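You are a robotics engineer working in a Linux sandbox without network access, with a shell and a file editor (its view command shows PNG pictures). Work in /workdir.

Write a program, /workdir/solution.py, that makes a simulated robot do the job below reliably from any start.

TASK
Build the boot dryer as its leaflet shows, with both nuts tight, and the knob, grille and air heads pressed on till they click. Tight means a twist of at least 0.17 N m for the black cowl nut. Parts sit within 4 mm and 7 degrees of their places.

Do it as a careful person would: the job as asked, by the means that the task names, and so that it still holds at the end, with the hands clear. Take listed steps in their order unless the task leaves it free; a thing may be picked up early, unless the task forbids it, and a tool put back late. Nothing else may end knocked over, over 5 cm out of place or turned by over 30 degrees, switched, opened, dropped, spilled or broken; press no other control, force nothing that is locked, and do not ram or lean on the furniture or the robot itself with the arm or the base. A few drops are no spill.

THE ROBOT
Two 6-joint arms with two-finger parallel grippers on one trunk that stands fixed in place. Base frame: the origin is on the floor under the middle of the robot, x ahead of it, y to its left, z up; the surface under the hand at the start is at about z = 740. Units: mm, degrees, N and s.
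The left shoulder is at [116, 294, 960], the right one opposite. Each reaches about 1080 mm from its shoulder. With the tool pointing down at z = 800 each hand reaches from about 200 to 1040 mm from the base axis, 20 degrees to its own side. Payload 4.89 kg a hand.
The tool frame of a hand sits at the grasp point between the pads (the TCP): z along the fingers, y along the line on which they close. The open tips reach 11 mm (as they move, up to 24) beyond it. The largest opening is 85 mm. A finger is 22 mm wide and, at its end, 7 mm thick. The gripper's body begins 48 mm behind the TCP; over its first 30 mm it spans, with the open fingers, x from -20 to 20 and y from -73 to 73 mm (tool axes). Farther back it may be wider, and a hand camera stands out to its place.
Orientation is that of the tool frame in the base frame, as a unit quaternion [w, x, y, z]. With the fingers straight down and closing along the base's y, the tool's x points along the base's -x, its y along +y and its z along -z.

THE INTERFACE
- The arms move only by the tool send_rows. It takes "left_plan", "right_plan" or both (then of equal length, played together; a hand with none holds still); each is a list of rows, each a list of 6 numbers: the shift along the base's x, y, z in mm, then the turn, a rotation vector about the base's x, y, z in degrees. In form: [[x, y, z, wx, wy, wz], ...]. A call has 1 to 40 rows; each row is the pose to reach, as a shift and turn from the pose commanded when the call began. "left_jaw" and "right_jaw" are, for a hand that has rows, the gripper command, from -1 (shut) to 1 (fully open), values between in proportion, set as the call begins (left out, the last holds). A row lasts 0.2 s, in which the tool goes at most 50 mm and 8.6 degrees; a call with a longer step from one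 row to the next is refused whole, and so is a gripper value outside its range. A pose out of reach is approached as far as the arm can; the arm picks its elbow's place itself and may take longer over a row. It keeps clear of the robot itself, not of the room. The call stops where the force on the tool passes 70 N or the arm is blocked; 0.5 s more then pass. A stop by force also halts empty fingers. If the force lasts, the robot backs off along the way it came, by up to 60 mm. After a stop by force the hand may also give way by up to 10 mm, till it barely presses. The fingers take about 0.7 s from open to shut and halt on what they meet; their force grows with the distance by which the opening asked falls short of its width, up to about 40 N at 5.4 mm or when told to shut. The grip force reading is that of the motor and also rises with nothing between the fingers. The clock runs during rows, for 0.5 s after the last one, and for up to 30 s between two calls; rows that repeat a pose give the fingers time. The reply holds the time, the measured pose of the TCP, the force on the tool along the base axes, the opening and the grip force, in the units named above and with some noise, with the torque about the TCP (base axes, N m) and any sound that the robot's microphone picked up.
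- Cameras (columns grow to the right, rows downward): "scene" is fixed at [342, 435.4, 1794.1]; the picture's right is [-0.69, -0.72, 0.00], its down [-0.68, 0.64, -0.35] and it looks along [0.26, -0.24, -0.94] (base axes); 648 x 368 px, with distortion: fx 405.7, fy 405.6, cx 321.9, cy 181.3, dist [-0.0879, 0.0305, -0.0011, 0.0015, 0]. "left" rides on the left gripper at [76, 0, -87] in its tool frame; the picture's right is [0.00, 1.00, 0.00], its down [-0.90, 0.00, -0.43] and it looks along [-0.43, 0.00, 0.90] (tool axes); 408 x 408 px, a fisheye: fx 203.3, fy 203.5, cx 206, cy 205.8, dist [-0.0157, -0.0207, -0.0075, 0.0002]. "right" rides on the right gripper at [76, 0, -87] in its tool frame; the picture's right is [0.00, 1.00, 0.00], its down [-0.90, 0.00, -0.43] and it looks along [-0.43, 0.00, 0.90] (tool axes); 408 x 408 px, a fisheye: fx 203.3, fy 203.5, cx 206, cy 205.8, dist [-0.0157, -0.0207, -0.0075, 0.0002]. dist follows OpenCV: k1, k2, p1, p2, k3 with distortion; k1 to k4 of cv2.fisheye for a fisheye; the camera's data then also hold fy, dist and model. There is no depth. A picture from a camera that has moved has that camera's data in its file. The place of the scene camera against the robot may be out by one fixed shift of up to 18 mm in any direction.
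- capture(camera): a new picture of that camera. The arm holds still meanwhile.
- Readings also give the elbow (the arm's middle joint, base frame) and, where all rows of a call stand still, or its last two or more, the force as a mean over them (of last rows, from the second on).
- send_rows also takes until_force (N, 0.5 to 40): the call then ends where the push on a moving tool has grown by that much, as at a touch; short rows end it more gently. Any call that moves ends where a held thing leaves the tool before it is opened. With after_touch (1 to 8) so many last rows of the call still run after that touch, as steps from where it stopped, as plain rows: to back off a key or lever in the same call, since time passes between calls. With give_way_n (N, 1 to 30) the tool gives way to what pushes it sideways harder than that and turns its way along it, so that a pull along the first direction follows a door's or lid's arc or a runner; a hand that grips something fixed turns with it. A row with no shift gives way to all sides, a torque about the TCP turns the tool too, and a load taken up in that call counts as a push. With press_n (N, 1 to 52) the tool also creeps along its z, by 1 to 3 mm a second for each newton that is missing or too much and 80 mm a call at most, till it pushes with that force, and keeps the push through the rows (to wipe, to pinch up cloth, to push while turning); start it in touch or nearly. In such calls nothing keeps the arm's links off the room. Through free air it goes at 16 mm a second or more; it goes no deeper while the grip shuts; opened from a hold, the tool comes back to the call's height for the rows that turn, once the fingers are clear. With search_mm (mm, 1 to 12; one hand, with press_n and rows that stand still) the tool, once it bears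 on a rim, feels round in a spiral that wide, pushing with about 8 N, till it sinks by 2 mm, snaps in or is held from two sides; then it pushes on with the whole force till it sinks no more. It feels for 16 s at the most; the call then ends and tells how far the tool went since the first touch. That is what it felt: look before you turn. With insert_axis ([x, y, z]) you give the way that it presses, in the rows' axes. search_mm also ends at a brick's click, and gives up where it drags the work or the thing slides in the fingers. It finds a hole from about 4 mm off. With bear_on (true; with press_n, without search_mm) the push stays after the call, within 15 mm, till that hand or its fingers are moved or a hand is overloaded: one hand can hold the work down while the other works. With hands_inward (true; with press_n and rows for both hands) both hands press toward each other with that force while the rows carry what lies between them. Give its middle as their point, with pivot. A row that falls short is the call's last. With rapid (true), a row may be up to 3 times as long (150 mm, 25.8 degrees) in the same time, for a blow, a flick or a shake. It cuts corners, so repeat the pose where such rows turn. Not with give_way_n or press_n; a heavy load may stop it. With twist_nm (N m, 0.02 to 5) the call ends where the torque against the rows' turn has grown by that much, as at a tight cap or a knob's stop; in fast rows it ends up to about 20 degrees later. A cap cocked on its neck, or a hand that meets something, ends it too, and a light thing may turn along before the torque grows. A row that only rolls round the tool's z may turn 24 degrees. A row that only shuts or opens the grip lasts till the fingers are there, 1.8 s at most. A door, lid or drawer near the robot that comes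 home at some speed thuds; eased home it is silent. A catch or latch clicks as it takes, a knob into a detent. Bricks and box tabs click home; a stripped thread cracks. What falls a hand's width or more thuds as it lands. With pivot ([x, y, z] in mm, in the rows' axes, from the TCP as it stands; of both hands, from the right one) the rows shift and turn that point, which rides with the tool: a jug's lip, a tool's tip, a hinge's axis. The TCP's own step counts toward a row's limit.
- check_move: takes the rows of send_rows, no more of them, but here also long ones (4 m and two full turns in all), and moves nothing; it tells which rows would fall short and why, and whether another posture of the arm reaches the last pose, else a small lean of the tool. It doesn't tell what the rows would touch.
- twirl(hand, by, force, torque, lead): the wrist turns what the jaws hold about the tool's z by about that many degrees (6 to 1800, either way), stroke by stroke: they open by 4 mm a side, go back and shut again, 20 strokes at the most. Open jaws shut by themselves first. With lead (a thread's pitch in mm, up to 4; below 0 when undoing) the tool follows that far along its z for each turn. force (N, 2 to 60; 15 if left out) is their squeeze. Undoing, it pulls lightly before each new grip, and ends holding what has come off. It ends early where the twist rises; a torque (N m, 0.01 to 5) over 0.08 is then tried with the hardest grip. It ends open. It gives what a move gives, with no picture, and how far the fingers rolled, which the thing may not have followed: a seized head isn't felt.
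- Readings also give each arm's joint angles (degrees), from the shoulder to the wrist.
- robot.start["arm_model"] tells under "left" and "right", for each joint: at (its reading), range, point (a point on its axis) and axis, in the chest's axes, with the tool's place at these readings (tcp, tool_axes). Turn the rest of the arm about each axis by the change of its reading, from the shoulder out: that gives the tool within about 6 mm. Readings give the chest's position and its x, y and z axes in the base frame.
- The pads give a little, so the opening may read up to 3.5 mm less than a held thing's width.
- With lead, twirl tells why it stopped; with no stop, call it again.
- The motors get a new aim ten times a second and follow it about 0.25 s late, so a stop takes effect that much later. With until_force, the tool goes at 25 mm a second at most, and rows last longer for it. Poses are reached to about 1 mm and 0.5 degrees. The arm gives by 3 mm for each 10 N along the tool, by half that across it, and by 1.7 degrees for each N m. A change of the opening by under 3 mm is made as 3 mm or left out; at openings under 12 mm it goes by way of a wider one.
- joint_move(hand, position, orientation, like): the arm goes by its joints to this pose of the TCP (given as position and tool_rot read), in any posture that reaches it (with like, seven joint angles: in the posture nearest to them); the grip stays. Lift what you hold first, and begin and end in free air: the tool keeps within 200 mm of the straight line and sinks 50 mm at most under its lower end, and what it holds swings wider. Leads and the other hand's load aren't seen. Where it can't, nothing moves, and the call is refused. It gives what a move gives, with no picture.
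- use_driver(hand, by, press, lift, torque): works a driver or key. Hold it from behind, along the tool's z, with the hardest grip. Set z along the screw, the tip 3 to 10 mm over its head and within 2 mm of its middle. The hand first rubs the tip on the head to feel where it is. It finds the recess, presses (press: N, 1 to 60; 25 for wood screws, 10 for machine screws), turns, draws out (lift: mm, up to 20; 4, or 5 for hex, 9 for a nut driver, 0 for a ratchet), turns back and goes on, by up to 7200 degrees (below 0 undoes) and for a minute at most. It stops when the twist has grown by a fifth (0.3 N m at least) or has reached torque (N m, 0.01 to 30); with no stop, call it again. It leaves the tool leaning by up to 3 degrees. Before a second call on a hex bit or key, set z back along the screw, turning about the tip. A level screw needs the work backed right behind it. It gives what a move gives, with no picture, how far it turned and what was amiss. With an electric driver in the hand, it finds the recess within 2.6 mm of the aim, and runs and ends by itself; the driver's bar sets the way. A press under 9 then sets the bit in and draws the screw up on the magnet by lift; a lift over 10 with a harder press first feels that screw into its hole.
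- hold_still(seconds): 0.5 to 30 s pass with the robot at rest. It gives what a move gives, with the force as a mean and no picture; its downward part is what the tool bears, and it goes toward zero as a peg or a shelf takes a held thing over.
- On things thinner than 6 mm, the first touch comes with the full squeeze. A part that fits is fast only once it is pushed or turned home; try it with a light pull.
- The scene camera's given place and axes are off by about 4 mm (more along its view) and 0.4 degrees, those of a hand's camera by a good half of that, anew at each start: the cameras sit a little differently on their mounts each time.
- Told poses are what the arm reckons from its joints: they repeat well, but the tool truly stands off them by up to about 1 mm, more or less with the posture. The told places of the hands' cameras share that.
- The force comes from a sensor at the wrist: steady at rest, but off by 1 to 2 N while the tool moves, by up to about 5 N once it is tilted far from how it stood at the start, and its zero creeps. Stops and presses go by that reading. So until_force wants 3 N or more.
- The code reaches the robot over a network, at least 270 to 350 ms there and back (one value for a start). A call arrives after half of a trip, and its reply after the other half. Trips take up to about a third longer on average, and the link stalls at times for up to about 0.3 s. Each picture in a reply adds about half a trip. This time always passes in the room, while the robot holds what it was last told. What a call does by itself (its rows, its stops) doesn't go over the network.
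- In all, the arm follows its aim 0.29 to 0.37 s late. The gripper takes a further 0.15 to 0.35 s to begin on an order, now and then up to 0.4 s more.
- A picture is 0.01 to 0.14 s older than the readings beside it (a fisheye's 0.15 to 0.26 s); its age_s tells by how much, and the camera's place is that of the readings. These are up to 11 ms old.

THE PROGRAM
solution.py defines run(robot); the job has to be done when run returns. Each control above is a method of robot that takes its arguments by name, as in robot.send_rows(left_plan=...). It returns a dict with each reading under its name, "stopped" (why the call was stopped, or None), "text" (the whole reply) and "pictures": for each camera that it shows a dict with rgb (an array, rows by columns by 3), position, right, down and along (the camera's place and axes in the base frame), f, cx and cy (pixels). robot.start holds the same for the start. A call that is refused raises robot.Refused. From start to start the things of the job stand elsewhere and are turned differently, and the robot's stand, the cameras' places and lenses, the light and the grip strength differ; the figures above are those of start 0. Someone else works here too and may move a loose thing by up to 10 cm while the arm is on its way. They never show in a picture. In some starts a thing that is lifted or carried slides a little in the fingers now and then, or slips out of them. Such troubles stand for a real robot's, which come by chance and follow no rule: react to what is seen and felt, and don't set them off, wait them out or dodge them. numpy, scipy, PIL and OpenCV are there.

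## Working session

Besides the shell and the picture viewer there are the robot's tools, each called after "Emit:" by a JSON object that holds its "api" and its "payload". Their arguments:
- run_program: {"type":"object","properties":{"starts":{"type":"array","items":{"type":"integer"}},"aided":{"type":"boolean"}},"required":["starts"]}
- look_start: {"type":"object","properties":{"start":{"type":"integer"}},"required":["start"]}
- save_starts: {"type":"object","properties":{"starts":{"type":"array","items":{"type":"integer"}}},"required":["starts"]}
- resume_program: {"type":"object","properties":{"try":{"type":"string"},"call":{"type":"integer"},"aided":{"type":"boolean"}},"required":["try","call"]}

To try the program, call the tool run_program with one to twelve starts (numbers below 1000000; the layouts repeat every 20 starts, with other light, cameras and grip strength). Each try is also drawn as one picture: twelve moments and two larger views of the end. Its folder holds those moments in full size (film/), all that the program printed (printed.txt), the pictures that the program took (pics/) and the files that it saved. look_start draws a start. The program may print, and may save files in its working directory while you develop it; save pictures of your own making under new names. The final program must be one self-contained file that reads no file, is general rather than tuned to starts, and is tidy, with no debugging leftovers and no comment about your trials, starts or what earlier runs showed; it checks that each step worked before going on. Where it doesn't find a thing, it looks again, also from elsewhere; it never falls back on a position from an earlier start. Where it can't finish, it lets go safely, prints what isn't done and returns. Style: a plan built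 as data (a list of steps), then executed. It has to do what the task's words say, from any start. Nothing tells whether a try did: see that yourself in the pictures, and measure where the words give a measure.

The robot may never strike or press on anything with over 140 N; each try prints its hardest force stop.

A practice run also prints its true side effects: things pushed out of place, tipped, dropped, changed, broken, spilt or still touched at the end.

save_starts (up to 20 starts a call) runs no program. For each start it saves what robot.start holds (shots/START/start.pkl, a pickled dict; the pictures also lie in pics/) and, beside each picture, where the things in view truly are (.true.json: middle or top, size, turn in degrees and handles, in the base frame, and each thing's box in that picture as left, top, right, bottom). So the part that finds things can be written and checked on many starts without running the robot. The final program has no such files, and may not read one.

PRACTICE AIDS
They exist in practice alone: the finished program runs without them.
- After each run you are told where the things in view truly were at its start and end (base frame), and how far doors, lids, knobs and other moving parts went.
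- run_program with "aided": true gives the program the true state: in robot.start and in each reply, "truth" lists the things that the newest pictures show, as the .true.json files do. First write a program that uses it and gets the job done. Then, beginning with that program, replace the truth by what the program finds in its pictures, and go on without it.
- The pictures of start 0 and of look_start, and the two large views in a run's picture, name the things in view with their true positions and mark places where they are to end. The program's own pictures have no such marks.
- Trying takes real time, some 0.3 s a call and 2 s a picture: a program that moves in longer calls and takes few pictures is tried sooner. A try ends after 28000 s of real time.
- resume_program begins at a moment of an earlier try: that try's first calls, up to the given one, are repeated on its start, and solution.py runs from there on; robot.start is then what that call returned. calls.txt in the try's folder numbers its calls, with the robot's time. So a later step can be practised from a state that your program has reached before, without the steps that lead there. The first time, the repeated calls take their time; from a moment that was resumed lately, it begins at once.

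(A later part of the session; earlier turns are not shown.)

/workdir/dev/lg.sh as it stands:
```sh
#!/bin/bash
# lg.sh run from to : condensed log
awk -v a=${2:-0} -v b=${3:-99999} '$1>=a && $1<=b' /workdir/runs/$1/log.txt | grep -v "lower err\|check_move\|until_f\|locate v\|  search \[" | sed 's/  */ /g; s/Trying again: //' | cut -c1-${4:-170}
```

```bash
cd /workdir && cat src/00_head.py src/10_geometry.py src/20_arm.py src/90_plan.py
```

```text
import heapq
import math
from contextlib import suppress
from dataclasses import dataclass, field
from functools import lru_cache, partial
from itertools import chain, islice, takewhile

import cv2
import numpy as np
from scipy import ndimage
from scipy.spatial.transform import Rotation

TABLE = 740.0


# ------------------------------------------------------------------ geometry

UP = np.array([0.0, 0.0, 1.0])
DOWN = np.diag([-1.0, 1.0, -1.0])


def first(pair):
    return pair[0]


def rot(degrees):
    return cv2.Rodrigues(np.radians(np.asarray(degrees, float)))[0]


def rotvec(matrix):
    return Rotation.from_matrix(matrix).as_rotvec(degrees=True)


def spin(yaw):
    return rot([0, 0, yaw])


def unit(v):
    return v / (np.linalg.norm(v, axis=-1, keepdims=True) + 1e-12)


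def wrap(angle, period=360.0):
    return (angle + period / 2) % period - period / 2


def angle_between(a, b):
    return math.degrees(math.acos(np.clip(a @ b, -1, 1)))


def heading_of(v):
    return math.degrees(math.atan2(v[1], v[0]))


def lean_to(axis):
    """The shortest turn that takes the vertical to this axis, as a rotation vector."""
    side = np.cross(UP, axis)
    if np.linalg.norm(side) < 1e-9:
        return np.array([0.0 if axis[2] > 0 else 180.0, 0, 0])
    return unit(side) * math.degrees(math.atan2(np.linalg.norm(side), axis[2]))


def pose(position, yaw=0.0, tilt=0.0):
    """A hand's pose: place, yaw and lean. The tilt is about the line on which the fingers close."""
    return np.array([*position, yaw, *(tilt * spin(yaw)[:2, 1])], float)


def attitude(p):
    return rot([p[4], p[5], 0]) @ spin(p[3]) @ DOWN


def pose_of(position, matrix, yaw_near):
    lean = lean_to(-matrix[:, 2])
    flat = rot(-lean) @ matrix @ DOWN
    yaw = heading_of(flat[:, 0])
    return np.array([*position, yaw_near + wrap(yaw - yaw_near), lean[0], lean[1]])


def raised(p, by):
    return p + np.array([0, 0, by, 0, 0, 0])


def at_height(p, z):
    return raised(p, z - p[2])


def between(a, b, step, turn):
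    """Evenly spaced poses after a, up to and including b."""
    d = b - a
    swing = np.linalg.norm(d[3:])
    n = max(1, math.ceil(np.linalg.norm(d[:3]) / step), math.ceil(swing / turn))
    return [a + d * k / n for k in range(1, n + 1)]


def path(start, waypoints, step, turn):
    return [p for a, b in zip((start, *waypoints), waypoints) for p in between(a, b, step, turn)]


@dataclass
class Frame:
    """Where a rigid thing is: its origin and its axes (as columns)."""
    origin: np.ndarray
    axes: np.ndarray = field(default_factory=lambda: np.eye(3))

    def out(self, points):
        return np.asarray(points, float) @ self.axes.T + self.origin

    def into(self, points):
        return (np.asarray(points, float) - self.origin) @ self.axes

    def __matmul__(self, other):
        return Frame(self.out(other.origin), self.axes @ other.axes)

    def inverse(self):
        return Frame(-self.origin @ self.axes, self.axes.T)

    @property
    def yaw(self):
        return heading_of(self.axes[:, 0])

    @property
    def tilt(self):
        return angle_between(self.axes[:, 2], UP)


def standing(x, y, z=TABLE, yaw=0.0):
    return Frame(np.array([x, y, z], float), spin(yaw))


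def tool_frame(p):
    return Frame(p[:3].copy(), attitude(p))


@dataclass
class Solid:
    """A box between two corners of a frame or, if round, the cylinder within that box."""
    frame: Frame
    low: tuple
    high: tuple
    round: bool = False

    def __post_init__(self):
        self.middle = self.frame.out((np.array(self.high) + self.low) / 2)
        self.size = math.dist(self.high, self.low) / 2

    def distance(self, points):
        half = (np.array(self.high) - self.low) / 2
        q = np.abs(self.frame.into(points) - self.low - half)
        if self.round:
            d = np.stack([np.hypot(q[..., 0], q[..., 1]) - half[0], q[..., 2] - half[2]], -1)
        else:
            d = q - half
        return np.linalg.norm(np.maximum(d, 0), axis=-1) + np.minimum(d.max(-1), 0)

    def hides(self, eye, points):
        """Which points lie behind this solid, as seen from the eye."""
        start = self.frame.into(eye)
        way = self.frame.into(points) - start + 1e-9
        a, b = (self.low - start) / way, (self.high - start) / way
        enter, leave = np.minimum(a, b), np.maximum(a, b)
        if self.round:
            o = start[:2] - (np.array(self.high[:2]) + self.low[:2]) / 2
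            radius = (self.high[0] - self.low[0]) / 2
            w2, ow = (way[..., :2] ** 2).sum(-1), way[..., :2] @ o
            root = np.sqrt(np.maximum(ow ** 2 - w2 * (o @ o - radius ** 2), 0))
            enter[..., 0], leave[..., 0] = (-ow - root) / w2, (-ow + root) / w2
        enter, leave = enter.max(-1), leave.min(-1)
        return (enter < leave) & (enter < 1) & (leave > 0)


def post(frame, radius, bottom, top, at=(0, 0)):
    return Solid(frame, (at[0] - radius, at[1] - radius, bottom), (at[0] + radius, at[1] + radius, top), True)


def clearance(balls, solids):
    """The least distance between any ball (x, y, z, radius) and any solid."""
    return min(((s.distance(balls[:, :3]) - balls[:, 3]).min() for s in solids), default=1e3)


def beads(a, b, radius, count):
    return [[*p, radius] for p in np.linspace(a, b, count)]


def placed(frame, balls):
    return np.c_[frame.out(balls[:, :3]), balls[:, 3]]


# ------------------------------------------------------------------ the robot

def tip_reach(gap):
    """How far the finger tips reach beyond the TCP at this opening."""
    return math.sqrt(57.15 ** 2 - (gap / 2 - 4.9) ** 2) - 33.2


@lru_cache(maxsize=None)
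def hand_balls(gap):
    """The gripper with its camera as balls in the tool frame."""
    half, tip = gap / 2, tip_reach(gap)
    balls = [[0, 0, -100, 43], [0, 0, -140, 41], [0, 0, -180, 41], [81, 0, -101, 20], [55, 0, -116, 11]]
    balls += [[-45, y, z, 18] for y in (-8, 8) for z in (-97, -113)]
    balls += [[0, y, -70, 21] for y in (-15, 0, 15)]
    knee = np.array([np.interp(gap, (0, 40, 85), v) for v in ((55, 61, 62), (-66, -76, -89))])
    for s in (-1, 1):
        for x in (-10, 0, 10):
            balls += [[x, s * (half + y), tip - 1, 1] for y in (1, 6)]
            balls += beads((0.7 * x, s * (half + 9.5), tip - 10), (0.7 * x, s * (half + 9.5), tip - 40), 4.5, 5)
        for x in (-7, 7):
            balls += beads((x, s * (half + 12), tip - 44), (x, s * (half + 26), tip - 49), 7.5, 3)
            balls += beads((0.6 * x, s * (half + 26), tip - 54), (0.6 * x, s * knee[0], knee[1]), 8, 6)
            balls += beads((1.8 * x, s * (half + 8), tip - 48), (1.8 * x, s * 14, -77), 8, 5)
        balls += beads((0, s * knee[0], knee[1]), (0, s * 35, -84), 11, 3)
    return np.array(balls, float)


def hand_solids(frame, gap):
    """The fingers and the palm as far as they block the hand camera's view."""
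    half, tip = gap / 2, tip_reach(gap)
    return [Solid(frame, (-14, half - 2, -40), (14, half + 16, tip + 3)),
            Solid(frame, (-14, -half - 16, -40), (14, 2 - half, tip + 3)),
            Solid(frame, (-22, half - 2, -200), (22, 80, tip - 35)),
            Solid(frame, (-22, -80, -200), (22, 2 - half, tip - 35)),
            Solid(frame, (-24, -80, -200), (24, 80, -46))]


def hub_of(p):
    """Where the wrist's last joint is in this pose."""
    return tool_frame(p).out([0, 0, -242])


class Trouble(Exception):
    """A step did not go as planned."""


class Arm:
    """One arm: its readings, its kinematics and its moves."""

    def __init__(self, robot, side):
        self.robot, self.side = robot, side
        start = robot.start
        model = start["arm_model"][side]
        chest = Frame(np.array(start["chest position"], float), np.array(start["chest axes"], float).T)
        self.joints = [i for i, axis in enumerate(model["axis"]) if np.linalg.norm(axis) > 0.5]
        self.zero = np.array(model["at"], float)[self.joints]
        self.limits = np.array(model["range"], float)[self.joints].T
        self.pivots = chest.out(np.array(model["point"])[self.joints])
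        self.shafts = unit(np.array(model["axis"], float)[self.joints]) @ chest.axes.T
        self.tool = chest @ Frame(np.array(model["tcp"], float), np.array(model["tool_axes"], float).T)
        self.mount = np.zeros(6)
        self.zero_yaw = pose_of(self.tool.origin, self.tool.axes, 0.0)[3]
        self.heard = ""
        self.load, self.grasped = None, 0.0
        self.note(start)
        self.home = self.pose.copy()

    def ask(self, control, **arguments):
        try:
            return getattr(self.robot, control)(**arguments)
        except self.robot.Refused as refusal:
            raise Trouble(f"the robot refused: {refusal}") from refusal

    def note(self, reply):
        w, x, y, z = reply[self.side + "_tool_rot"]
        matrix = Rotation.from_quat([x, y, z, w]).as_matrix()
        self.angles = np.array(reply[self.side + "_joint angles"], float)[self.joints]
        turned = (self.angles - self.zero)[[0, 5]] @ self.shafts[[0, 5], 2]
        self.pose = pose_of(reply[self.side + "_position"], matrix, self.zero_yaw + turned)
        self.gap = reply[self.side + "_finger_gap"]
        self.stopped = reply["stopped"]
        self.heard += str(reply.get("heard", ""))

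    def forward(self, angles):
        """The tool's frame, and each joint's pivot and shaft, at these joint angles."""
        link, pivots, shafts = Frame(np.zeros(3)), [], []
        for pivot, shaft, angle in zip(self.pivots, self.shafts, angles - self.zero):
            pivots.append(link.out(pivot))
            shafts.append(link.axes @ shaft)
            turn = rot(shaft * angle)
            link = link @ Frame(pivot - turn @ pivot, turn)
        return link @ self.tool, np.array(pivots), np.array(shafts)

    def solve(self, p, angles=None):
        """The joint angles for a pose, a little inside their ranges; None if there are none."""
        goal = tool_frame(p)
        if angles is None:
            a, b = (v[:2] - self.pivots[0, :2] for v in (self.tool.origin, goal.origin))
            swing = wrap(heading_of(b) - heading_of(a))
            angles = self.zero.copy()
            angles[0] += swing * self.shafts[0, 2]
            angles[5] += (p[3] - self.zero_yaw - swing) * self.shafts[5, 2]
            if not self.limits[0, 5] - 20 < angles[5] < self.limits[1, 5] + 20:
                return None
        low, high = self.limits[0] + (3, 3, 10, 3, 3, 3), self.limits[1] - 3
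        for _ in range(25):
            angles = np.clip(angles, low, high)
            tool, pivots, shafts = self.forward(angles)
            error = np.r_[goal.origin - tool.origin, 200 * cv2.Rodrigues(goal.axes @ tool.axes.T)[0].ravel()]
            if np.linalg.norm(error) < 1:
                return angles
            rates = np.r_[np.cross(shafts, tool.origin - pivots).T, 200 * shafts.T]
            step = np.degrees(np.linalg.solve(rates.T @ rates + 100 * np.eye(6), rates.T @ error))
            angles = angles + step * min(1, 25 / np.abs(step).max())
        return None

    def link_balls(self, angles):
        """Elbow, forearm and wrist as balls."""
        tool, pivots, _ = self.forward(angles)
        elbow, wrist, knuckle = pivots[2:5]
        hub = tool.out([0, 0, -242])
        outward, backward, onward = unit(wrist - knuckle), unit(knuckle - hub), unit(wrist - elbow)
        caps = (wrist + 24 * outward, knuckle + 24 * backward, tool.out([0, 0, -266]), tool.out([0, 0, -215]))
        return np.array(beads(elbow, elbow - 130 * outward, 60, 3) + beads(elbow, wrist, 42, 8)
                        + beads(wrist, knuckle, 42, 4) + beads(knuckle, hub, 44, 3)
                        + [[*p, 44] for p in caps] + [[*wrist + 46 * onward, 39]])

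    def rows(self, poses):
        back = attitude(self.pose).T
        rows, last = [], np.zeros(3)
        for p in poses:
            turn = rotvec(attitude(p) @ back)
            other = turn - 360 * unit(turn)
            last = other if np.linalg.norm(other - last) < np.linalg.norm(turn - last) else turn
            rows.append([float(v) for v in (*(p[:3] - self.pose[:3]), *last)])
        return rows

    def jaw(self, gap):
        return {self.side + "_jaw": float(np.clip(gap / 42.5 - 1, -1, 1))}

    def reaches(self, *waypoints):
        """Asks the robot whether it can go this way without meeting itself or its limits."""
        reply = self.ask("check_move", **{self.side + "_plan": self.rows(path(self.pose, waypoints, 200, 45))})
        return "would fall short" not in reply["text"]

    def move(self, *waypoints, gap=None, step=42.0, settle=1, **options):
        """Goes through the waypoints in straight lines; tells whether it got to the last."""
        poses = []
        for a, b in zip((self.pose, *waypoints), waypoints):
            poses += between(a, b, step, 7.5) + [b] * (math.dist(a, b) > 20)
        poses += poses[-1:] * (settle - (math.dist(a, b) > 20))
        if gap is not None:
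            options.update(self.jaw(gap))
        while poses:
            batch, poses = poses[:36], poses[36:]
            rows = self.rows(batch + batch[-1:] * bool(poses))
            self.note(self.ask("send_rows", **{self.side + "_plan": rows}, **options))
            miss = self.pose - batch[-1]
            if self.stopped or np.linalg.norm(miss[:3]) > 6 or np.linalg.norm(miss[3:]) > 4:
                return False
            if poses and np.linalg.norm(miss[:3]) > 1:
                poses = between(self.pose, poses[0], step, 7.5) + poses[1:]
        return True

    def go(self, *waypoints, **options):
        """A move through free air, which has to arrive; an arm that is blocked draws back along its way."""
        start = self.pose
        arrived = self.move(*waypoints, **options)
        if not arrived and not self.stopped and math.dist(self.pose, waypoints[-1]) < 15:
            arrived = self.move(waypoints[-1], **options)
        why = self.stopped or "it fell short"
        if "blocked" in why:
            trail = path(start, waypoints, 20, 4)
            self.move(([start] * 3 + trail)[np.argmin([math.dist(p, self.pose) for p in trail])])
        self.check_load()
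        if not arrived:
            raise Trouble(f"the {self.side} arm did not get through: {why}")

    @property
    def holds(self):
        return bool(self.load) and abs(self.gap - self.grasped) < 4.5

    def check_load(self):
        if self.load and not self.holds:
            raise Trouble(f"the {self.load.kind.name} slipped out of the fingers")

    def grip(self, gap):
        """Opens or shuts the fingers on the spot."""
        self.note(self.ask("send_rows", **{self.side + "_plan": [[0.0] * 6]}, **self.jaw(gap)))

    def lower(self, *waypoints, force, step):
        """Goes down till a push of that force ends it, and eases off what push is left."""
        self.move(*waypoints, step=step, until_force=force)
        strain = self.pose[2] - waypoints[-1][2]
        if strain > 1 and not self.stopped:
            self.move(raised(self.pose, strain))
        self.check_load()

    def carried(self):
        """The part in the hand, in the base frame."""
        return Part(self.load.kind, tool_frame(self.pose) @ self.load.frame)

    def look(self):
        reply = self.ask("capture", camera=self.side)
        return View(reply["pictures"][self.side], self)

# ------------------------------------------------------------------ the plan

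PLAN = [
    Step(KNOB, SHAFT, 57, depth=13, short=8, fasten="click"),
    Step(WHEEL, SPINDLE, 57, depth=20),
    Step(COWL, SPINDLE, 55, depth=22),
    *(Step(NUT, stud, 61, depth=16, short=6, fasten="screw") for stud in STUDS),
    Step(FILTER, SPINDLE, 78, depth=11, short=3),
    Step(GRILLE, SPINDLE, 81, depth=8, short=2, fasten="click"),
    *(Step(CARTRIDGE, socket, 55, depth=28) for socket in SOCKETS),
    *(Step(SHORT_TUBE, socket, 61, depth=36) for socket in SOCKETS[:2]),
    *(Step(LONG_TUBE, socket, 61, depth=36) for socket in SOCKETS[2:]),
    *(Step(HEAD, socket, 137, depth=14, short=9, fasten="click") for socket in SOCKETS[:2]),
    *(Step(HEAD, socket, 187, depth=14, short=9, fasten="click") for socket in SOCKETS[2:]),
]


def persist(action, attempts=10):
    """Tries an action till it succeeds; the last trouble is passed on."""
    for attempt in range(attempts):
        try:
            return action(attempt)
        except Trouble as trouble:
            if attempt == attempts - 1:
                raise
            print(f"Trying again: {trouble}.")


def run(robot):
    builder, steps = Builder(robot), list(PLAN)
    try:
        persist(builder.survey)
        while steps:
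            persist(partial(builder.attempt, steps[0]))
            steps.pop(0)
    except Trouble as trouble:
        print(f"Stopped: {trouble}.")
    finally:
        builder.finish()
        print("Not done: " + ", ".join(step.kind.name for step in steps) if steps else "The boot dryer is built.")
```

```bash
cd /workdir && cat src/60_bench.py
```

```text
# ------------------------------------------------------------------ what is known of the table

CELL = 4.0
FLOORS = (TABLE, TABLE + DECK)


def disc(radius):
    n = int(radius + 1)
    weights = np.clip(radius + 0.5 - np.hypot(*np.mgrid[-n:n + 1, -n:n + 1]), 0, 1)
    return weights / weights.sum()


def blobs(layer, radius, count):
    """The cells round which a layer is high within this radius and low beyond it, the clearest first."""
    inner, outer = (cv2.filter2D(layer, -1, disc(r), borderType=cv2.BORDER_REPLICATE) for r in (radius, radius + 4))
    share = (radius / (radius + 4)) ** 2
    score = inner - 0.7 * (outer - share * inner) / (1 - share)
    cells = np.argwhere((score == ndimage.maximum_filter(score, 5)) & (score > 0.2))
    return cells[np.argsort(-score[tuple(cells.T)])][:count]


def nearest(views, point, blinds, count=5):
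    """The closest views that show this point."""
    point = point[None]
    showing = [v for v in views if v.shows(point, v.project(point), blinds)[0]]
    return sorted(showing, key=lambda v: math.dist(v.eye, point[0]))[:count]


def evidence(part, views, blinds):
    """How much speaks for a part, less what speaks against it, and its match; each view may be a little off."""
    lines = part.kind.lines
    frames = [fit([v], lines, part.frame, (1, 1, 1, 0, 0, 0), (3, 1.5), blinds) for v in views]
    scores, shown = np.array([match([v], lines, f, blinds) for v, f in zip(views, frames)]).T
    return (scores - 0.5) @ shown, scores @ shown / shown.sum()


def find_base(views, around, span):
    dark = np.r_[border(70, 135, DECK, 6), grid((-20, 20), np.linspace(-100, 100, 6), DECK)]
    xs, ys = (c + np.arange(-span, span, CELL) for c in around[:2])
    frame, contrast = find_pattern(views, dark, border(92, 157, DECK, 8), xs, ys, range(-45, 46, 3))
    return frame if contrast > 0.4 else None


class Bench:
    """The table with its edges and walls, the things that stay where they are, and the kit's parts."""

    def __init__(self, base):
        self.base = base
        self.xs = self.ys = self.front = None
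        self.walls, self.leaflet, self.clutter, self.parts, self.held = [], [], [], [], []
        self.first_views, self.first_blinds, self.barred, self.misses = [], [], [], []

    def base_solids(self):
        return [Solid(self.base, (-80, -145, 0), (80, 145, DECK)),
                *(post(self.base, 20.5, DECK, 83, p) for p in SOCKETS),
                *(post(self.base, 2.8, DECK, 77, p) for p in (SHAFT, SPINDLE, *STUDS))]

    def blinds(self, *but):
        return self.base_solids() + self.leaflet + [s for p in self.parts if p not in but for s in p.solids()]

    def solids(self, *but):
        return self.blinds(*but) + self.clutter

    def loose(self, kind=None):
        return [p for p in self.parts if not p.step and kind in (None, p.kind)]

    def missing(self, kind):
        return kind.count - sum(p.kind is kind for p in self.parts + self.held)

    def lacking(self):
        return [kind for kind in KINDS for _ in range(self.missing(kind))]

    def seat(self, step):
        return self.base @ standing(*step.at, step.height, 90)

    def fitted(self, step):
        return next((p for p in self.parts if p.step is step), None)

    def fitted_near(self, step, distance):
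        place = self.seat(step).origin[:2]
        return [p for p in self.parts if p.step and math.dist(p.frame.origin[:2], place) < distance]

    def follow_base(self, view, blinds):
        """Fits the base anew, with all that sits on it."""
        def score(frame):
            return match([view], BASE_LINES[:1], frame, blinds)[0]

        base = fit([view], BASE_LINES, self.base, (1, 1, 0, 0, 0, 0.3), (3, 2, 1.5), blinds)
        if score(base) < 0.8:
            other = find_base([view], self.base.origin, 130) or self.base
            other = fit([view], BASE_LINES[:1], other, (20, 20, 0, 0, 0, 5), (10, 6, 4))
            other = fit([view], BASE_LINES, other, (20, 20, 0, 0, 0, 5))
            if score(other) > score(base) + 0.1:
                base = other
        if score(base) < 0.55:
            raise Trouble("the base is not seen where it was")
        for part in self.parts:
            if part.step:
                part.frame = base @ self.base.inverse() @ part.frame
        self.base = base

    def measure_base(self, views, learner):
        """Places the base exactly, and with it the learner's camera on its mount."""
        base = find_base(views, self.base.origin, 60) or self.base
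        base = fit(views, BASE_LINES[:1], base, (20, 20, 0, 0, 0, 5), (10, 6, 4))
        self.base = fit(views, BASE_LINES, base, (20, 20, 1, 0, 0, 5), (4, 3, 2, 1.5, 1.5), learner=learner)
        if match(views, BASE_LINES[:1], self.base)[0] < 0.5:
            raise Trouble("the base is not seen clearly")

    def measure_room(self, views):
        """Finds the leaflet, the table's front edge and the walls at its back and left."""
        x, y = self.base.origin[:2]
        frame, contrast = find_pattern(views, LEAFLET_DARK.round(), LEAFLET_LIGHT.round(), x + np.arange(90, 400, CELL),
                                       y + np.arange(-300, 300, CELL), range(-30, 31, 2))
        if contrast < 0.55:
            raise Trouble("the leaflet is not seen clearly")
        frame = fit(views, LEAFLET_LINES, frame, (20, 20, 0, 0, 0, 5), blinds=self.base_solids())
        self.leaflet = [Solid(frame @ SHEET, (-3, -214, -170), (325, 214, 2))]
        xs, ys = x + np.arange(-500, 560, CELL), y + np.arange(-540, 640, CELL)
        light = mosaic(views, "light", xs, ys, TABLE, blinds=self.blinds())
        light = np.ma.masked_less(light, 0.05)
        along = np.ma.median(light[:, ys < y + 380], 1).filled(1)
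        across = np.ma.median(light[np.abs(xs - x) < 240], 0).filled(1)
        front = xs[np.argmax(np.gradient(along) * (xs < x - 100))]
        back = xs[np.argmax((ndimage.grey_closing(along, 15) - along) * (np.abs(xs - frame.origin[0] - 260) < 70))] - 10
        left = ys[np.argmax((ndimage.grey_closing(across, 9) - across) * (ys > y + 200))]
        self.xs, self.ys, self.front = xs[(xs > front - 24) & (xs < back)], ys[ys < left], front
        self.walls = [Solid(HERE, (back, -2000, 0), (3000, 2000, 3000)),
                      Solid(HERE, (-1000, left, 0), (3000, 3000, 3000)),
                      Solid(HERE, (x + 100, -2000, 0), (3000, ys[0], TABLE + 290))]

    def measure_clutter(self, views):
        """Marks whatever else lies on the table as low obstacles, and keeps the views to tell changes by."""
        blinds = self.blinds()
        self.first_views, self.first_blinds = views, blinds
        marked = mosaic(views, "marked", self.xs, self.ys, TABLE + 12, blinds=blinds) > 0.6
        points = np.stack(np.meshgrid(self.xs, self.ys, [TABLE + 12], indexing="ij"), -1)[:, :, 0]
        for solid in blinds + self.walls:
            marked &= solid.distance(points) > 22
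        marked[self.xs < self.front + 8] = False
        labels, _ = ndimage.label(ndimage.binary_opening(marked, np.ones((3, 3))))
        self.clutter = [Solid(HERE, (self.xs[i.start] - 6, self.ys[j.start] - 6, TABLE),
                              (self.xs[i.stop - 1] + 6, self.ys[j.stop - 1] + 6, TABLE + 32))
                        for i, j in ndimage.find_objects(labels)]

    def measure(self, part, views, reaches=(3, 2, 1.5)):
        """Fits a part as it rests: its new frame, how well that matches, and how much of it is shown."""
        kind, blinds = part.kind, self.blinds(part)
        views = nearest(views, part.middle, ())
        slack = (8, 8, 0, 0, 0, 8 * bool(kind.arms or abs(part.axis[2]) < 0.99))
        frame = fit(views, kind.lines, part.frame, slack, reaches, blinds, Frame(part.middle))
        return (frame, *match(views, kind.lines, frame, blinds))

    def overlaps(self, part):
        """Whether a part in this place would reach into something else."""
        core = placed(part.frame, np.array(beads((0, 0, 3), (0, 0, part.kind.height - 3), 0, 4)))
        return clearance(core, self.blinds()) < 3 or clearance(part.balls(), self.walls) < -12

    def upright(self, kind, views):
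        """Yields what may be parts of a kind that stand on the table, each after its match."""
        blinds, top = self.blinds(), TABLE + kind.height - 3 * (kind in (HEAD, WHEEL))
        layer = mosaic(views, kind.look, self.xs, self.ys, top, blinds=blinds)
        for i, j in blobs(layer, kind.patch / CELL, self.missing(kind) + 8):
            close = nearest(views, np.array([self.xs[i], self.ys[j], top + 5]), blinds)
            frames = [standing(self.xs[i] + dx, self.ys[j] + dy, TABLE, yaw) for dx, dy, yaw in kind.tries]
            frames = heapq.nlargest(3, frames, key=lambda f: match(close[:2], kind.lines, f, blinds, 2.5)[0])
            frame, score, shown = max((self.measure(Part(kind, f), close) for f in frames), key=lambda m: m[1])
            if score > 0.55 and shown > 0.15:
                yield score, Part(kind, frame)

    def find(self, kind, views):
        """Adds the missing parts of a kind that stand on the table, the doubtful ones last."""
        doubtful = []
        for score, part in self.upright(kind, views):
            if score > 0.8 and not self.overlaps(part):
                self.parts.append(part)
            else:
                doubtful.append((score, part))
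            if not self.missing(kind):
                return
        for _, part in sorted(doubtful, key=first, reverse=True):
            if self.missing(kind) and not self.overlaps(part):
                self.parts.append(part)

    def glimpses(self, kind, view, floor):
        """Rays to the largest patches of a kind's sign over a floor that are new, and no known thing."""
        xs, ys = (np.arange(a[0], a[-1], 2) for a in (self.xs, self.ys))
        if floor > TABLE:
            xs, ys = (c + np.arange(-span, span, 2) for c, span in zip(self.base.origin, (100, 165)))
        layer = mosaic([view], kind.sign, xs, ys, floor + 1, -1, self.blinds())
        earlier = [v for v in self.first_views if math.dist(v.eye, view.eye) < 15]
        old = mosaic(earlier, kind.sign, xs, ys, floor + 1, 0, self.first_blinds)
        new, seen = layer - ndimage.maximum_filter(old, 5) > 0.5, ndimage.minimum_filter(layer, 5) > -0.5
        labels, _ = ndimage.label(new & seen)
        areas = 4 * np.bincount(labels.ravel())
        most = 10 * kind.radius * max(kind.height, 2 * kind.radius)
        for n in [n for n in np.argsort(-areas) if n and 30 < areas[n] < most][:8]:
            i, j = np.nonzero(labels == n)
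            yield unit(np.array([xs[i].mean(), ys[j].mean(), floor + 1]) - view.eye)

    def likeliest(self, guesses, views, slack):
        """Fits the most promising guesses at how a part lies, and returns the one for which most speaks."""
        blinds = self.blinds()

        def fitted(p):
            return Part(p.kind, fit(views, p.kind.lines, p.frame, slack, (8, 5, 3, 2, 1.5), blinds, Frame(p.mark)))

        guesses = heapq.nlargest(10, guesses, key=lambda p: match(views, p.kind.lines, p.frame, blinds, 4)[0])
        best = max(map(fitted, guesses), key=lambda p: evidence(p, views, blinds))
        return max((best, fitted(best.reversed())), key=lambda p: evidence(p, views, blinds))

    def suspects(self, kind, view):
        """What may be a missing part, however it rests on the table or the base, the likeliest first."""
        found = list(self.upright(kind, [view]))
        for floor in FLOORS:
            rests = [resting(kind.marked_at(UP, axes), standing(0, 0, floor), slope)
                     for slope in (0, 90, 180) for axes in kind.attitudes([slope])]
            for ray in self.glimpses(kind, view, floor):
                guesses = [kind.marked_at(view.eye + ray * (p.mark - view.eye)[2] / ray[2], p.frame.axes)
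                           for p in rests]
                part = self.likeliest(guesses, [view], (8, 8, 0, 0, 0, 10))
                found.append((match([view], kind.lines, part.frame, self.blinds())[0], part))
        return [part for score, part in sorted(found, key=first, reverse=True)
                if score > 0.45 and all(s.distance(part.mark) > 0 for s in self.solids() + self.walls)]

    def identify(self, suspect, views):
        """Adds the missing part that close views show at a suspect's place, if they show one."""
        gram, sums = 0.01 * np.eye(3), 0.01 * suspect.mark
        for view in views:
            rays = [ray for floor in FLOORS for ray in self.glimpses(suspect.kind, view, floor)]
            ray = max(rays, key=lambda r: r @ (suspect.mark - view.eye), default=UP)
            if np.linalg.norm(np.cross(ray, suspect.mark - view.eye)) < 40:
                across = np.eye(3) - np.outer(ray, ray)
                gram, sums = gram + across, sums + across @ view.eye
        parts, blinds = [], self.blinds()
        for kind in (k for k in KINDS if k.sign == suspect.kind.sign and self.missing(k)):
            guesses = [kind.marked_at(spot, axes) for spot in (suspect.mark, np.linalg.solve(gram, sums))
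                       for axes in (suspect.frame.axes, *kind.attitudes(range(0, 181, 30)))]
            parts.append(self.likeliest(guesses, views, (8, 8, 8, 15, 15, 15)))
        (_, score), part = max(((evidence(p, views, blinds), p) for p in parts), key=first)
        for floor in FLOORS:
            rest = resting(part, standing(*part.middle[:2], floor), 90 * round(part.frame.tilt / 90))
            rest.frame = self.measure(rest, views)[0]
            if math.dist(rest.middle, part.middle) < 6 and evidence(rest, views, blinds)[1] > score - 0.08:
                part = rest
        if score > 0.62 and not self.overlaps(part):
            self.parts.append(part.reversed() if part.kind.reversible and part.frame.tilt > 90 else part)

    def follow(self, view):
        """Follows the loose parts that a view shows, and forgets those that are gone.

        A part that was missed from here before, and then found at that very place, is kept.
        """
        for part in self.loose():
            frame, score, shown = self.measure(part, [view])
            if shown > 0.3 and score < 0.6:
                frame, score, shown = self.measure(part, [view], (8, 5, 3, 2, 1.5))
            sight = np.r_[view.eye, part.middle]
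            if shown > 0.3 and score > 0.5:
                part.frame = frame
            elif (shown > 0.3 and score < 0.35 and nearest([view], part.middle, self.blinds(part))
                  and all(math.dist(sight, miss) > 12 for miss in self.misses)):
                self.parts.remove(part)
                self.misses.append(sight)

    def room(self, arm, poses, gap, margin, but=(), hold=None):
        """By how much the arm, with what it holds, clears the walls and, beyond a margin, all things in these poses."""
        if any(math.dist(hub_of(poses[0]), hub_of(p)) < 50 for p in self.barred):
            return -1e3
        hand = hand_balls(round(gap))
        if hold:
            hand = np.r_[hand, hold.balls()]
        balls, angles = [], None
        for p in poses:
            angles = arm.solve(p, angles)
            if angles is None:
                return -1e3
            balls += [placed(tool_frame(p), hand), arm.link_balls(angles) + (0, 0, 0, 6)]
        balls = np.concatenate(balls)
        if (balls[:, 2] - balls[:, 3]).min() < TABLE + 1:
            return -1e3
        return min(clearance(balls, self.solids(*but)) - margin, clearance(balls, self.walls))
```

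```bash
cd /workdir && dev/lg.sh 026_start179 55 125 220; echo ------; dev/lg.sh 026_start176 125 200 220
```

```text
 60 #35 pick True heat knob [469.7 567.8 749. ] tilt 0 hand [470.6 564.5 770.4 89.9 14.9 0.2] gap 27.5 true [0.3 0.2 0. ] t0
 65 #38 load v11 slid [-0.2 -0. -0.7] turn [ 0. 0. -0.] m 0.96 true [ 0. 0.3 -0.3] t0
 80 #46 PRINT the base has been moved.
 83 #48 STEP 0 heat knob
 85 #50 inspect v13 heat knob score 0.05 h 7.0 true [-0.4 15.6 0. ] t0
 93 #55 PRINT the base has been moved.
 96 #57 STEP 0 heat knob
 98 #59 inspect v15 heat knob score 0.84 h 0.5 true [0.1 1.1 0. ] t0
 98 #59 STEP 1 fan wheel
 113 #67 pick True fan wheel [702.7 -34.3 747. ] tilt 0 hand [703. -33.9 765.5 135.4 -0.2 0.3] gap 37.6 true [0.3 0.3 0. ] t0
 117 #70 load v18 slid [-0. 0. -1.1] turn [0. 0. 0.] m 0.80 true [ 0.1 0.7 -1. ] t1
------
 125 #74 load v19 slid [ 0. 0. -0.7] turn [-0. -0. -0.9] m 0.65 true [ 0.6 -1.4 0. ] t1
 150 #79 press_n=8 search_=4 insert_=[0, 0, -1] z 846.6 F [-0.2, -0.2, 7.2] Mz -0.08 gap 57.6 | None | None {'the left tool went since the first touch': [0.8, 1.0, 0.0]}
 150 #79 PRINT the fan cowl did not go on.
 151 #80 STEP 2 fan cowl
 155 #84 load v20 slid [ 0. 0. -0.1] turn [-0. -0. 0.8] m 0.65 true [ 0.4 -1. -0. ] t1
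 173 #89 press_n=8 search_=4 insert_=[0, 0, -1] z 841.9 F [0.1, -1.0, 1.5] Mz 0.03 gap 57.6 | stopped in row 2 (left hand): it sank and bears again, or is held from two sides | None {'the left tool went since the first t
 173 #89 PRINT the fan cowl did not go on.
 174 #90 put down fan cowl
 179 #94 load v21 slid [-0. 0. -0.4] turn [-0. -0. -2.7] m 0.50 true [ 0.2 -0.5 0. ] t4
 186 #98 laid [409.8 203.5 757. ] slope 0 hand [409.9 202.7 840.9 105.1 0. -0.2]
 195 #103 suspect v22 fan cowl [409.5 201.3 757. ] axis [ 0. 0. 100.] m 0.92 true [0.5 0.7 0. ] t0
```

```bash
cd /workdir && sed -n 1,80p runs/026_start179/log.txt | cut -c1-220; ls runs/026_start179 | head -30; cat dev/off.py
```

```text
    37 #28 survey [674.  199.2 740. ] -0.0 mount [ 0.5  0.6 -3.4 -0.3 -0.1  0. ] missing []
    37 #28 STEP 0 heat knob
    58 #34      until_f=5 z 770.3 F [-0.3, -0.4, -0.2] Mz 0.01 gap 40.3 | None | None 
    58 #34     lower err [ 0. -0.] -> [0.8 0.6 0. ]
    60 #35   pick True heat knob [469.7 567.8 749. ] tilt 0 hand [470.6 564.5 770.4  89.9  14.9   0.2] gap 27.5 true [0.3 0.2 0. ] t0
    65 #38   load v11 slid [-0.2 -0.  -0.7] turn [ 0.  0. -0.] m 0.96 true [ 0.   0.3 -0.3] t0
    65 #38   locate v11 [-0.  -0.2  0. ] tilt 0.0 m 0.67/0.45
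    71 #41      until_f=6 z 835.8 F [0.2, -0.5, -0.2] Mz 0.03 gap 27.5 | stopped in row 7 (left hand): touch | None 
    71 #41     lower err [-0.2  0.5] -> [-0.2 -0.2  5.1]
    75 #42      until_f=28 z 826.5 F [-5.3, 2.8, 18.8] Mz 0.06 gap 27.5 | None | snap 
    76 #43     lower err [-0.2 -0.2] -> [-0.2  0.2  7.8]
    80 #46 PRINT Trying again: the base has been moved.
    83 #48 STEP 0 heat knob
    85 #50   locate v13 [-0. -0.  0.] tilt 0.0 m 0.76/0.55
    85 #50   inspect v13 heat knob score 0.05 h 7.0 true [-0.4 15.6  0. ] t0
    93 #55 PRINT Trying again: the base has been moved.
    96 #57 STEP 0 heat knob
    98 #59   locate v15 [0.  0.1 0. ] tilt 0.0 m 0.95/0.66
    98 #59   inspect v15 heat knob score 0.84 h 0.5 true [0.1 1.1 0. ] t0
    98 #59 STEP 1 fan wheel
   110 #66      until_f=5 z 765.3 F [-0.1, 0.5, 0.4] Mz 0.02 gap 50.4 | None | None 
   110 #66     lower err [0.1 0.2] -> [0.3 0.4 0.1]
   113 #67   pick True fan wheel [702.7 -34.3 747. ] tilt 0 hand [703.  -33.9 765.5 135.4  -0.2   0.3] gap 37.6 true [0.3 0.3 0. ] t0
   117 #70   load v18 slid [-0.   0.  -1.1] turn [0. 0. 0.] m 0.80 true [ 0.1  0.7 -1. ] t1
   117 #70   locate v18 [-0.2  0.2  0. ] tilt 0.0 m 0.94/0.67
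   124 #73      until_f=6 z 822.3 F [-0.3, 0.1, 1.0] Mz 0.01 gap 37.6 | stopped in row 13 (left hand): touch | None 
   124 #73     lower err [0.4 0.5] -> [0.  0.  4.9]
   128 #76   locate v19 [ 0.2 -0.1  0. ] tilt 0.0 m 0.95/0.74
   128 #76   inspect v19 fan wheel score 0.96 h 2.2 true [0.2 1.  0. ] t0
   128 #76 STEP 2 fan cowl
   143 #83      until_f=5 z 771.0 F [-0.5, 0.2, 0.5] Mz 0.01 gap 70.4 | None | None 
   143 #83     lower err [ 0.  -0.4] -> [-0.1 -0.  -0.6]
   145 #84   pick True fan cowl [ 471.3 -103.3  757. ] tilt 0 hand [ 471.2 -103.3  771.4   -3.7   -0.3    0.1] gap 57.6 true [-1.3  0.3  0. ] t0
   150 #87   load v22 slid [ 0.   0.  -1.4] turn [-0.  -0.   0.9] m 0.60 true [ 0.2  0.8 -1.5] t1
   150 #87   locate v22 [0.5 0.1 0. ] tilt 0.0 m 0.93/0.51
   158 #90      until_f=6 z 826.5 F [0.0, 0.2, 0.3] Mz -0.25 gap 57.6 | stopped in row 14 (left hand): touch | None 
   158 #90     lower err [0.1 0.8] -> [-0.3 -0.8  5.5]
   162 #93   locate v23 [-0.  -0.1  0. ] tilt 0.0 m 0.92/0.65
   162 #93   inspect v23 fan cowl score 0.92 h 2.1 true [-0.3 -0.   0. ] t0
   162 #93 STEP 3 cowl nut
   173 #100      until_f=5 z 766.6 F [0.5, -0.1, 0.1] Mz 0.01 gap 37.3 | None | None 
   173 #100     lower err [0.3 0.5] -> [-0.   0.1  0.2]
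   175 #101   pick True cowl nut [510.3 228.3 747. ] tilt 0 hand [510.3 228.4 766.6 -89.8  -0.1   0.1] gap 24.8 true [-0.3  1.7  0. ] t0
   178 #104   load v26 slid [-0.   0.  -0.5] turn [-0. -0. -0.] m 0.79 true [-0.2  2.  -0.5] t1
   178 #104   locate v26 [0.2 0.1 0. ] tilt 0.0 m 0.96/0.54
   185 #107      until_f=6 z 833.6 F [-2.1, -1.5, 0.2] Mz 0.01 gap 24.8 | stopped in row 8 (left hand): touch | None 
   185 #107     lower err [-0.2 -0.2] -> [-0.5 -1.1  4.5]
   191 #112   locate v27 [-0.2  0.1  0. ] tilt 0.0 m 0.96/0.57
   196 #114      until_f=5 z 833.2 F [0.3, -0.2, 0.2] Mz 0.01 gap 36.7 | None | None 
   196 #114     lower err [0.1 0.1] -> [-0.  -0.2 -0.2]
   262 #116     twirl hand=left by=1800 lead=1.0 torque=0.25 z 831.6 F [0.5, 0.1, -0.2] Mz 0.0 gap 37.6 | None | None {'fingers rolled': 970.0, 'strokes': 6}
   328 #117     twirl hand=left by=1800 lead=1.0 torque=0.25 z 829.8 F [0.7, 0.0, -0.6] Mz -0.01 gap 37.6 | None | None {'fingers rolled': 900.0, 'strokes': 6}
   365 #118     twirl hand=left by=1800 lead=1.0 torque=0.25 z 830.1 F [0.2, -0.9, 0.1] Mz -0.02 gap 37.3 | the twist at the wrist rose to the torque asked for | None {'fingers rolled': 303.0, 'strokes': 4}
   368 #120      twist_n=0.2 z 830.1 F [0.8, 0.1, 0.0] Mz -0.28 gap 23.9 | stopped in row 3 (left hand): the torque grew by the amount asked | None 
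   370 #121 STEP 4 cowl nut
   382 #128      until_f=5 z 765.8 F [0.3, 0.0, 0.2] Mz -0.02 gap 37.3 | None | None 
   382 #128     lower err [-0.2  1. ] -> [-0.2 -0.6 -0.6]
   383 #129   pick True cowl nut [805.5 -64.  747. ] tilt 0 hand [805.3 -64.6 766.  -60.    0.   -0.2] gap 24.8 true [-0.5  1.   0. ] t1
   388 #132   load v30 slid [-0.   0.  -1.1] turn [-0. -0.  0.] m 0.83 true [-0.8  0.7 -1.1] t1
   388 #132   locate v30 [-0.2  1.3  0. ] tilt 0.0 m 0.95/0.41
   394 #135      until_f=6 z 832.7 F [0.8, 0.4, 0.3] Mz 0.02 gap 24.5 | stopped in row 8 (left hand): touch | None 
   394 #135     lower err [ 0.  -0.5] -> [-0.2  0.3  4.8]
   401 #140   locate v31 [-0.2  0.4  0. ] tilt 0.0 m 0.94/0.42
   406 #142      until_f=5 z 833.1 F [1.1, -0.8, 0.4] Mz -0.01 gap 36.4 | None | None 
   406 #142     lower err [0.  0.4] -> [-0.2  0.1 -0.3]
   474 #144     twirl hand=left by=1800 lead=1.0 torque=0.25 z 830.2 F [0.8, 0.3, -0.1] Mz -0.02 gap 36.4 | None | None {'fingers rolled': 990.0, 'strokes': 7}
   538 #145     twirl hand=left by=1800 lead=1.0 torque=0.25 z 828.8 F [0.4, -0.8, -0.4] Mz -0.01 gap 37.6 | None | None {'fingers rolled': 900.0, 'strokes': 6}
   576 #146     twirl hand=left by=1800 lead=1.0 torque=0.25 z 828.6 F [0.2, -0.2, -0.2] Mz -0.01 gap 37.3 | the twist at the wrist rose to the torque asked for | None {'fingers rolled': 278.0, 'strokes': 4}
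   579 #148      twist_n=0.2 z 828.6 F [0.3, -0.5, -0.3] Mz -0.25 gap 23.9 | stopped in row 3 (left hand): the torque grew by the amount asked | None 
   580 #149 STEP 5 dust filter
   592 #156      until_f=5 z 769.8 F [0.6, 0.1, -0.1] Mz -0.01 gap 53.3 | None | None 
   592 #156     lower err [-0.2  0.1] -> [-0.   0.2  0. ]
   594 #157   pick True dust filter [536.8 358.9 748. ] tilt 0 hand [536.8 359.  769.9 -30.1   0.2  -0.2] gap 40.0 true [-0.8  1.1  0. ] t0
   598 #160   load v34 slid [-0.  -0.   0.2] turn [-0.  0.  0.] m 0.93 true [-0.9  0.4  0.5] t0
   598 #160   locate v34 [-0.9 -0.7  0. ] tilt 0.0 m 0.96/0.63
   604 #163      until_f=6 z 851.5 F [0.4, -0.3, 1.0] Mz 0.02 gap 40.0 | stopped in row 8 (left hand): touch | None 
   604 #163     lower err [ 0.2 -0.1] -> [ 0.5 -0.5  4.4]
   608 #166   locate v35 [0.2 0.1 0. ] tilt 0.0 m 0.96/0.63
   608 #166   inspect v35 dust filter score 0.49 h 0.9 true [-1.3 -0.2  0. ] t0
   608 #166 STEP 6 fan grille
calls.txt
film
film.png
log.txt
pics
printed.txt
solution.py
v000.pkl
v001.pkl
v002.pkl
v003.pkl
v004.pkl
v005.pkl
v006.pkl
v007.pkl
v008.pkl
v009.pkl
v010.pkl
v011.pkl
v012.pkl
v013.pkl
v014.pkl
v015.pkl
v016.pkl
v017.pkl
v018.pkl
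v019.pkl
v020.pkl
v021.pkl
v022.pkl
"""offline loading of saved views"""
import glob,pickle,sys,os,time
src=''.join(open(f).read() for f in sorted(glob.glob('/workdir/src/*.py')))
exec(compile(src,'/workdir/.all.py','exec')); open('/workdir/.all.py','w').write(src)
class Fake:
    def __init__(s,start): s.start=start
def arms(k):
    r=Fake(pickle.load(open(f'/workdir/shots/{k%20}/start.pkl','rb'))); return {s:Arm(r,s) for s in('left','right')},r
def loadv(path,A):
    d=pickle.load(open(path,'rb')); a=A[d.get('side','left')]; a.note(d['read']); v=View(d['pic'],a); v.truth=d.get('truth'); v.raw=d['pic']['rgb']; v.name=os.path.basename(path); return v
def survey(k):
    A,r=arms(k); st=[View(r.start['pictures'][s],A[s]) for s in A]
    for v,s in zip(st,A): v.raw=r.start['pictures'][s]['rgb']; v.truth=None
    return A,st,[loadv(f'/workdir/data/{k}/s{i}.pkl',A) for i in range(11)]
def truths(vs):
    T={}
    for v in vs:
        for t in v.truth or []: T[(t['name'],tuple(t['centre']))]=t
    return list(T.values())
def tile(ims,n,path):
    h=max(i.shape[0] for i in ims); w=max(i.shape[1] for i in ims)
    out=np.zeros((h*((len(ims)+n-1)//n),w*n,3),np.uint8)
    for k,i in enumerate(ims): out[k//n*h:k//n*h+i.shape[0],k%n*w:k%n*w+i.shape[1]]=i
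    cv2.imwrite(path,out)
def show(rgb,gain=220): return np.clip(rgb*gain,0,255).astype(np.uint8)[:,:,::-1].copy()
def calibrated(k):
    A,st,vs=survey(k); o,y,ml,mr=pickle.load(open('/workdir/dev/bases.pkl','rb'))[k]
    A['left'].mount=ml; A['right'].mount=mr
    return A,st,vs,Frame(o,spin(y))
def plane(views,frame,us,vs,name='smooth',blinds=()):
    P=frame.out(np.stack(np.meshgrid(us,vs,[0.],indexing='ij'),-1)[:,:,0]); T=0;W=1e-6
    for v in views:
        px=v.project(P); w=v.shows(P,px,blinds)*(300/np.linalg.norm(P-v.eye,axis=-1))**4; s=v.sample(name,px)
        if s.ndim==3: w=w[...,None]
        T=T+w*s; W=W+w
    return T/W
def scene(k):
    A,st,vs,B=calibrated(k); o,y=pickle.load(open('/workdir/dev/leaf.pkl','rb'))[k]; Lf=Frame(o,spin(y))
    bl=[Solid(B,(-81,-146,0),(81,146,55)),Solid(B,(24,-132,0),(66,132,83)),Solid(Lf@SHEET,(0,-212,-3),(320,212,1))]
    return A,st,vs,B,Lf,bl
KIND={k.name:k for k in KINDS}
def runview(run,n):
    """a view of a run with the bench as it was known then"""
    k=int(run.split('start')[1]); A,r=arms(k); d=pickle.load(open(f'/workdir/runs/{run}/v{n:03d}.pkl','rb')); a=A[d['side']]
    a.note(d['read']); a.mount=d['mount']; v=View(d['pic'],a); v.raw=d['pic']['rgb']; v.truth=d['truth']; v.n=n
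    b=None
    if d['base']:
        b=Bench(Frame(*d['base'])); b.parts=[Part(KIND[n],Frame(o,x),None if s is None or s is False else PLAN[s]) for n,o,x,s in d['parts']]
    if d['load']: a.load=Part(KIND[d['load'][0]],Frame(*d['load'][1:]))
    v.bench=b; return v
def overlay(v,lines,frame,blinds=(),half=50,z=4,at=None):
    c=v.project(frame.origin[None] if at is None else np.array([at]))[0].round().astype(int); c=np.clip(c,half,408-half)
    im=cv2.resize(show(v.rgb)[c[1]-half:c[1]+half,c[0]-half:c[0]+half],None,fx=z,fy=z,interpolation=cv2.INTER_CUBIC)
    for l in lines:
        for p in l.trace(v,frame,blinds)[1]: cv2.circle(im,tuple(((p-c+half+0.5)*z).astype(int).tolist()),1,(0,255,0),-1)
    return im
```

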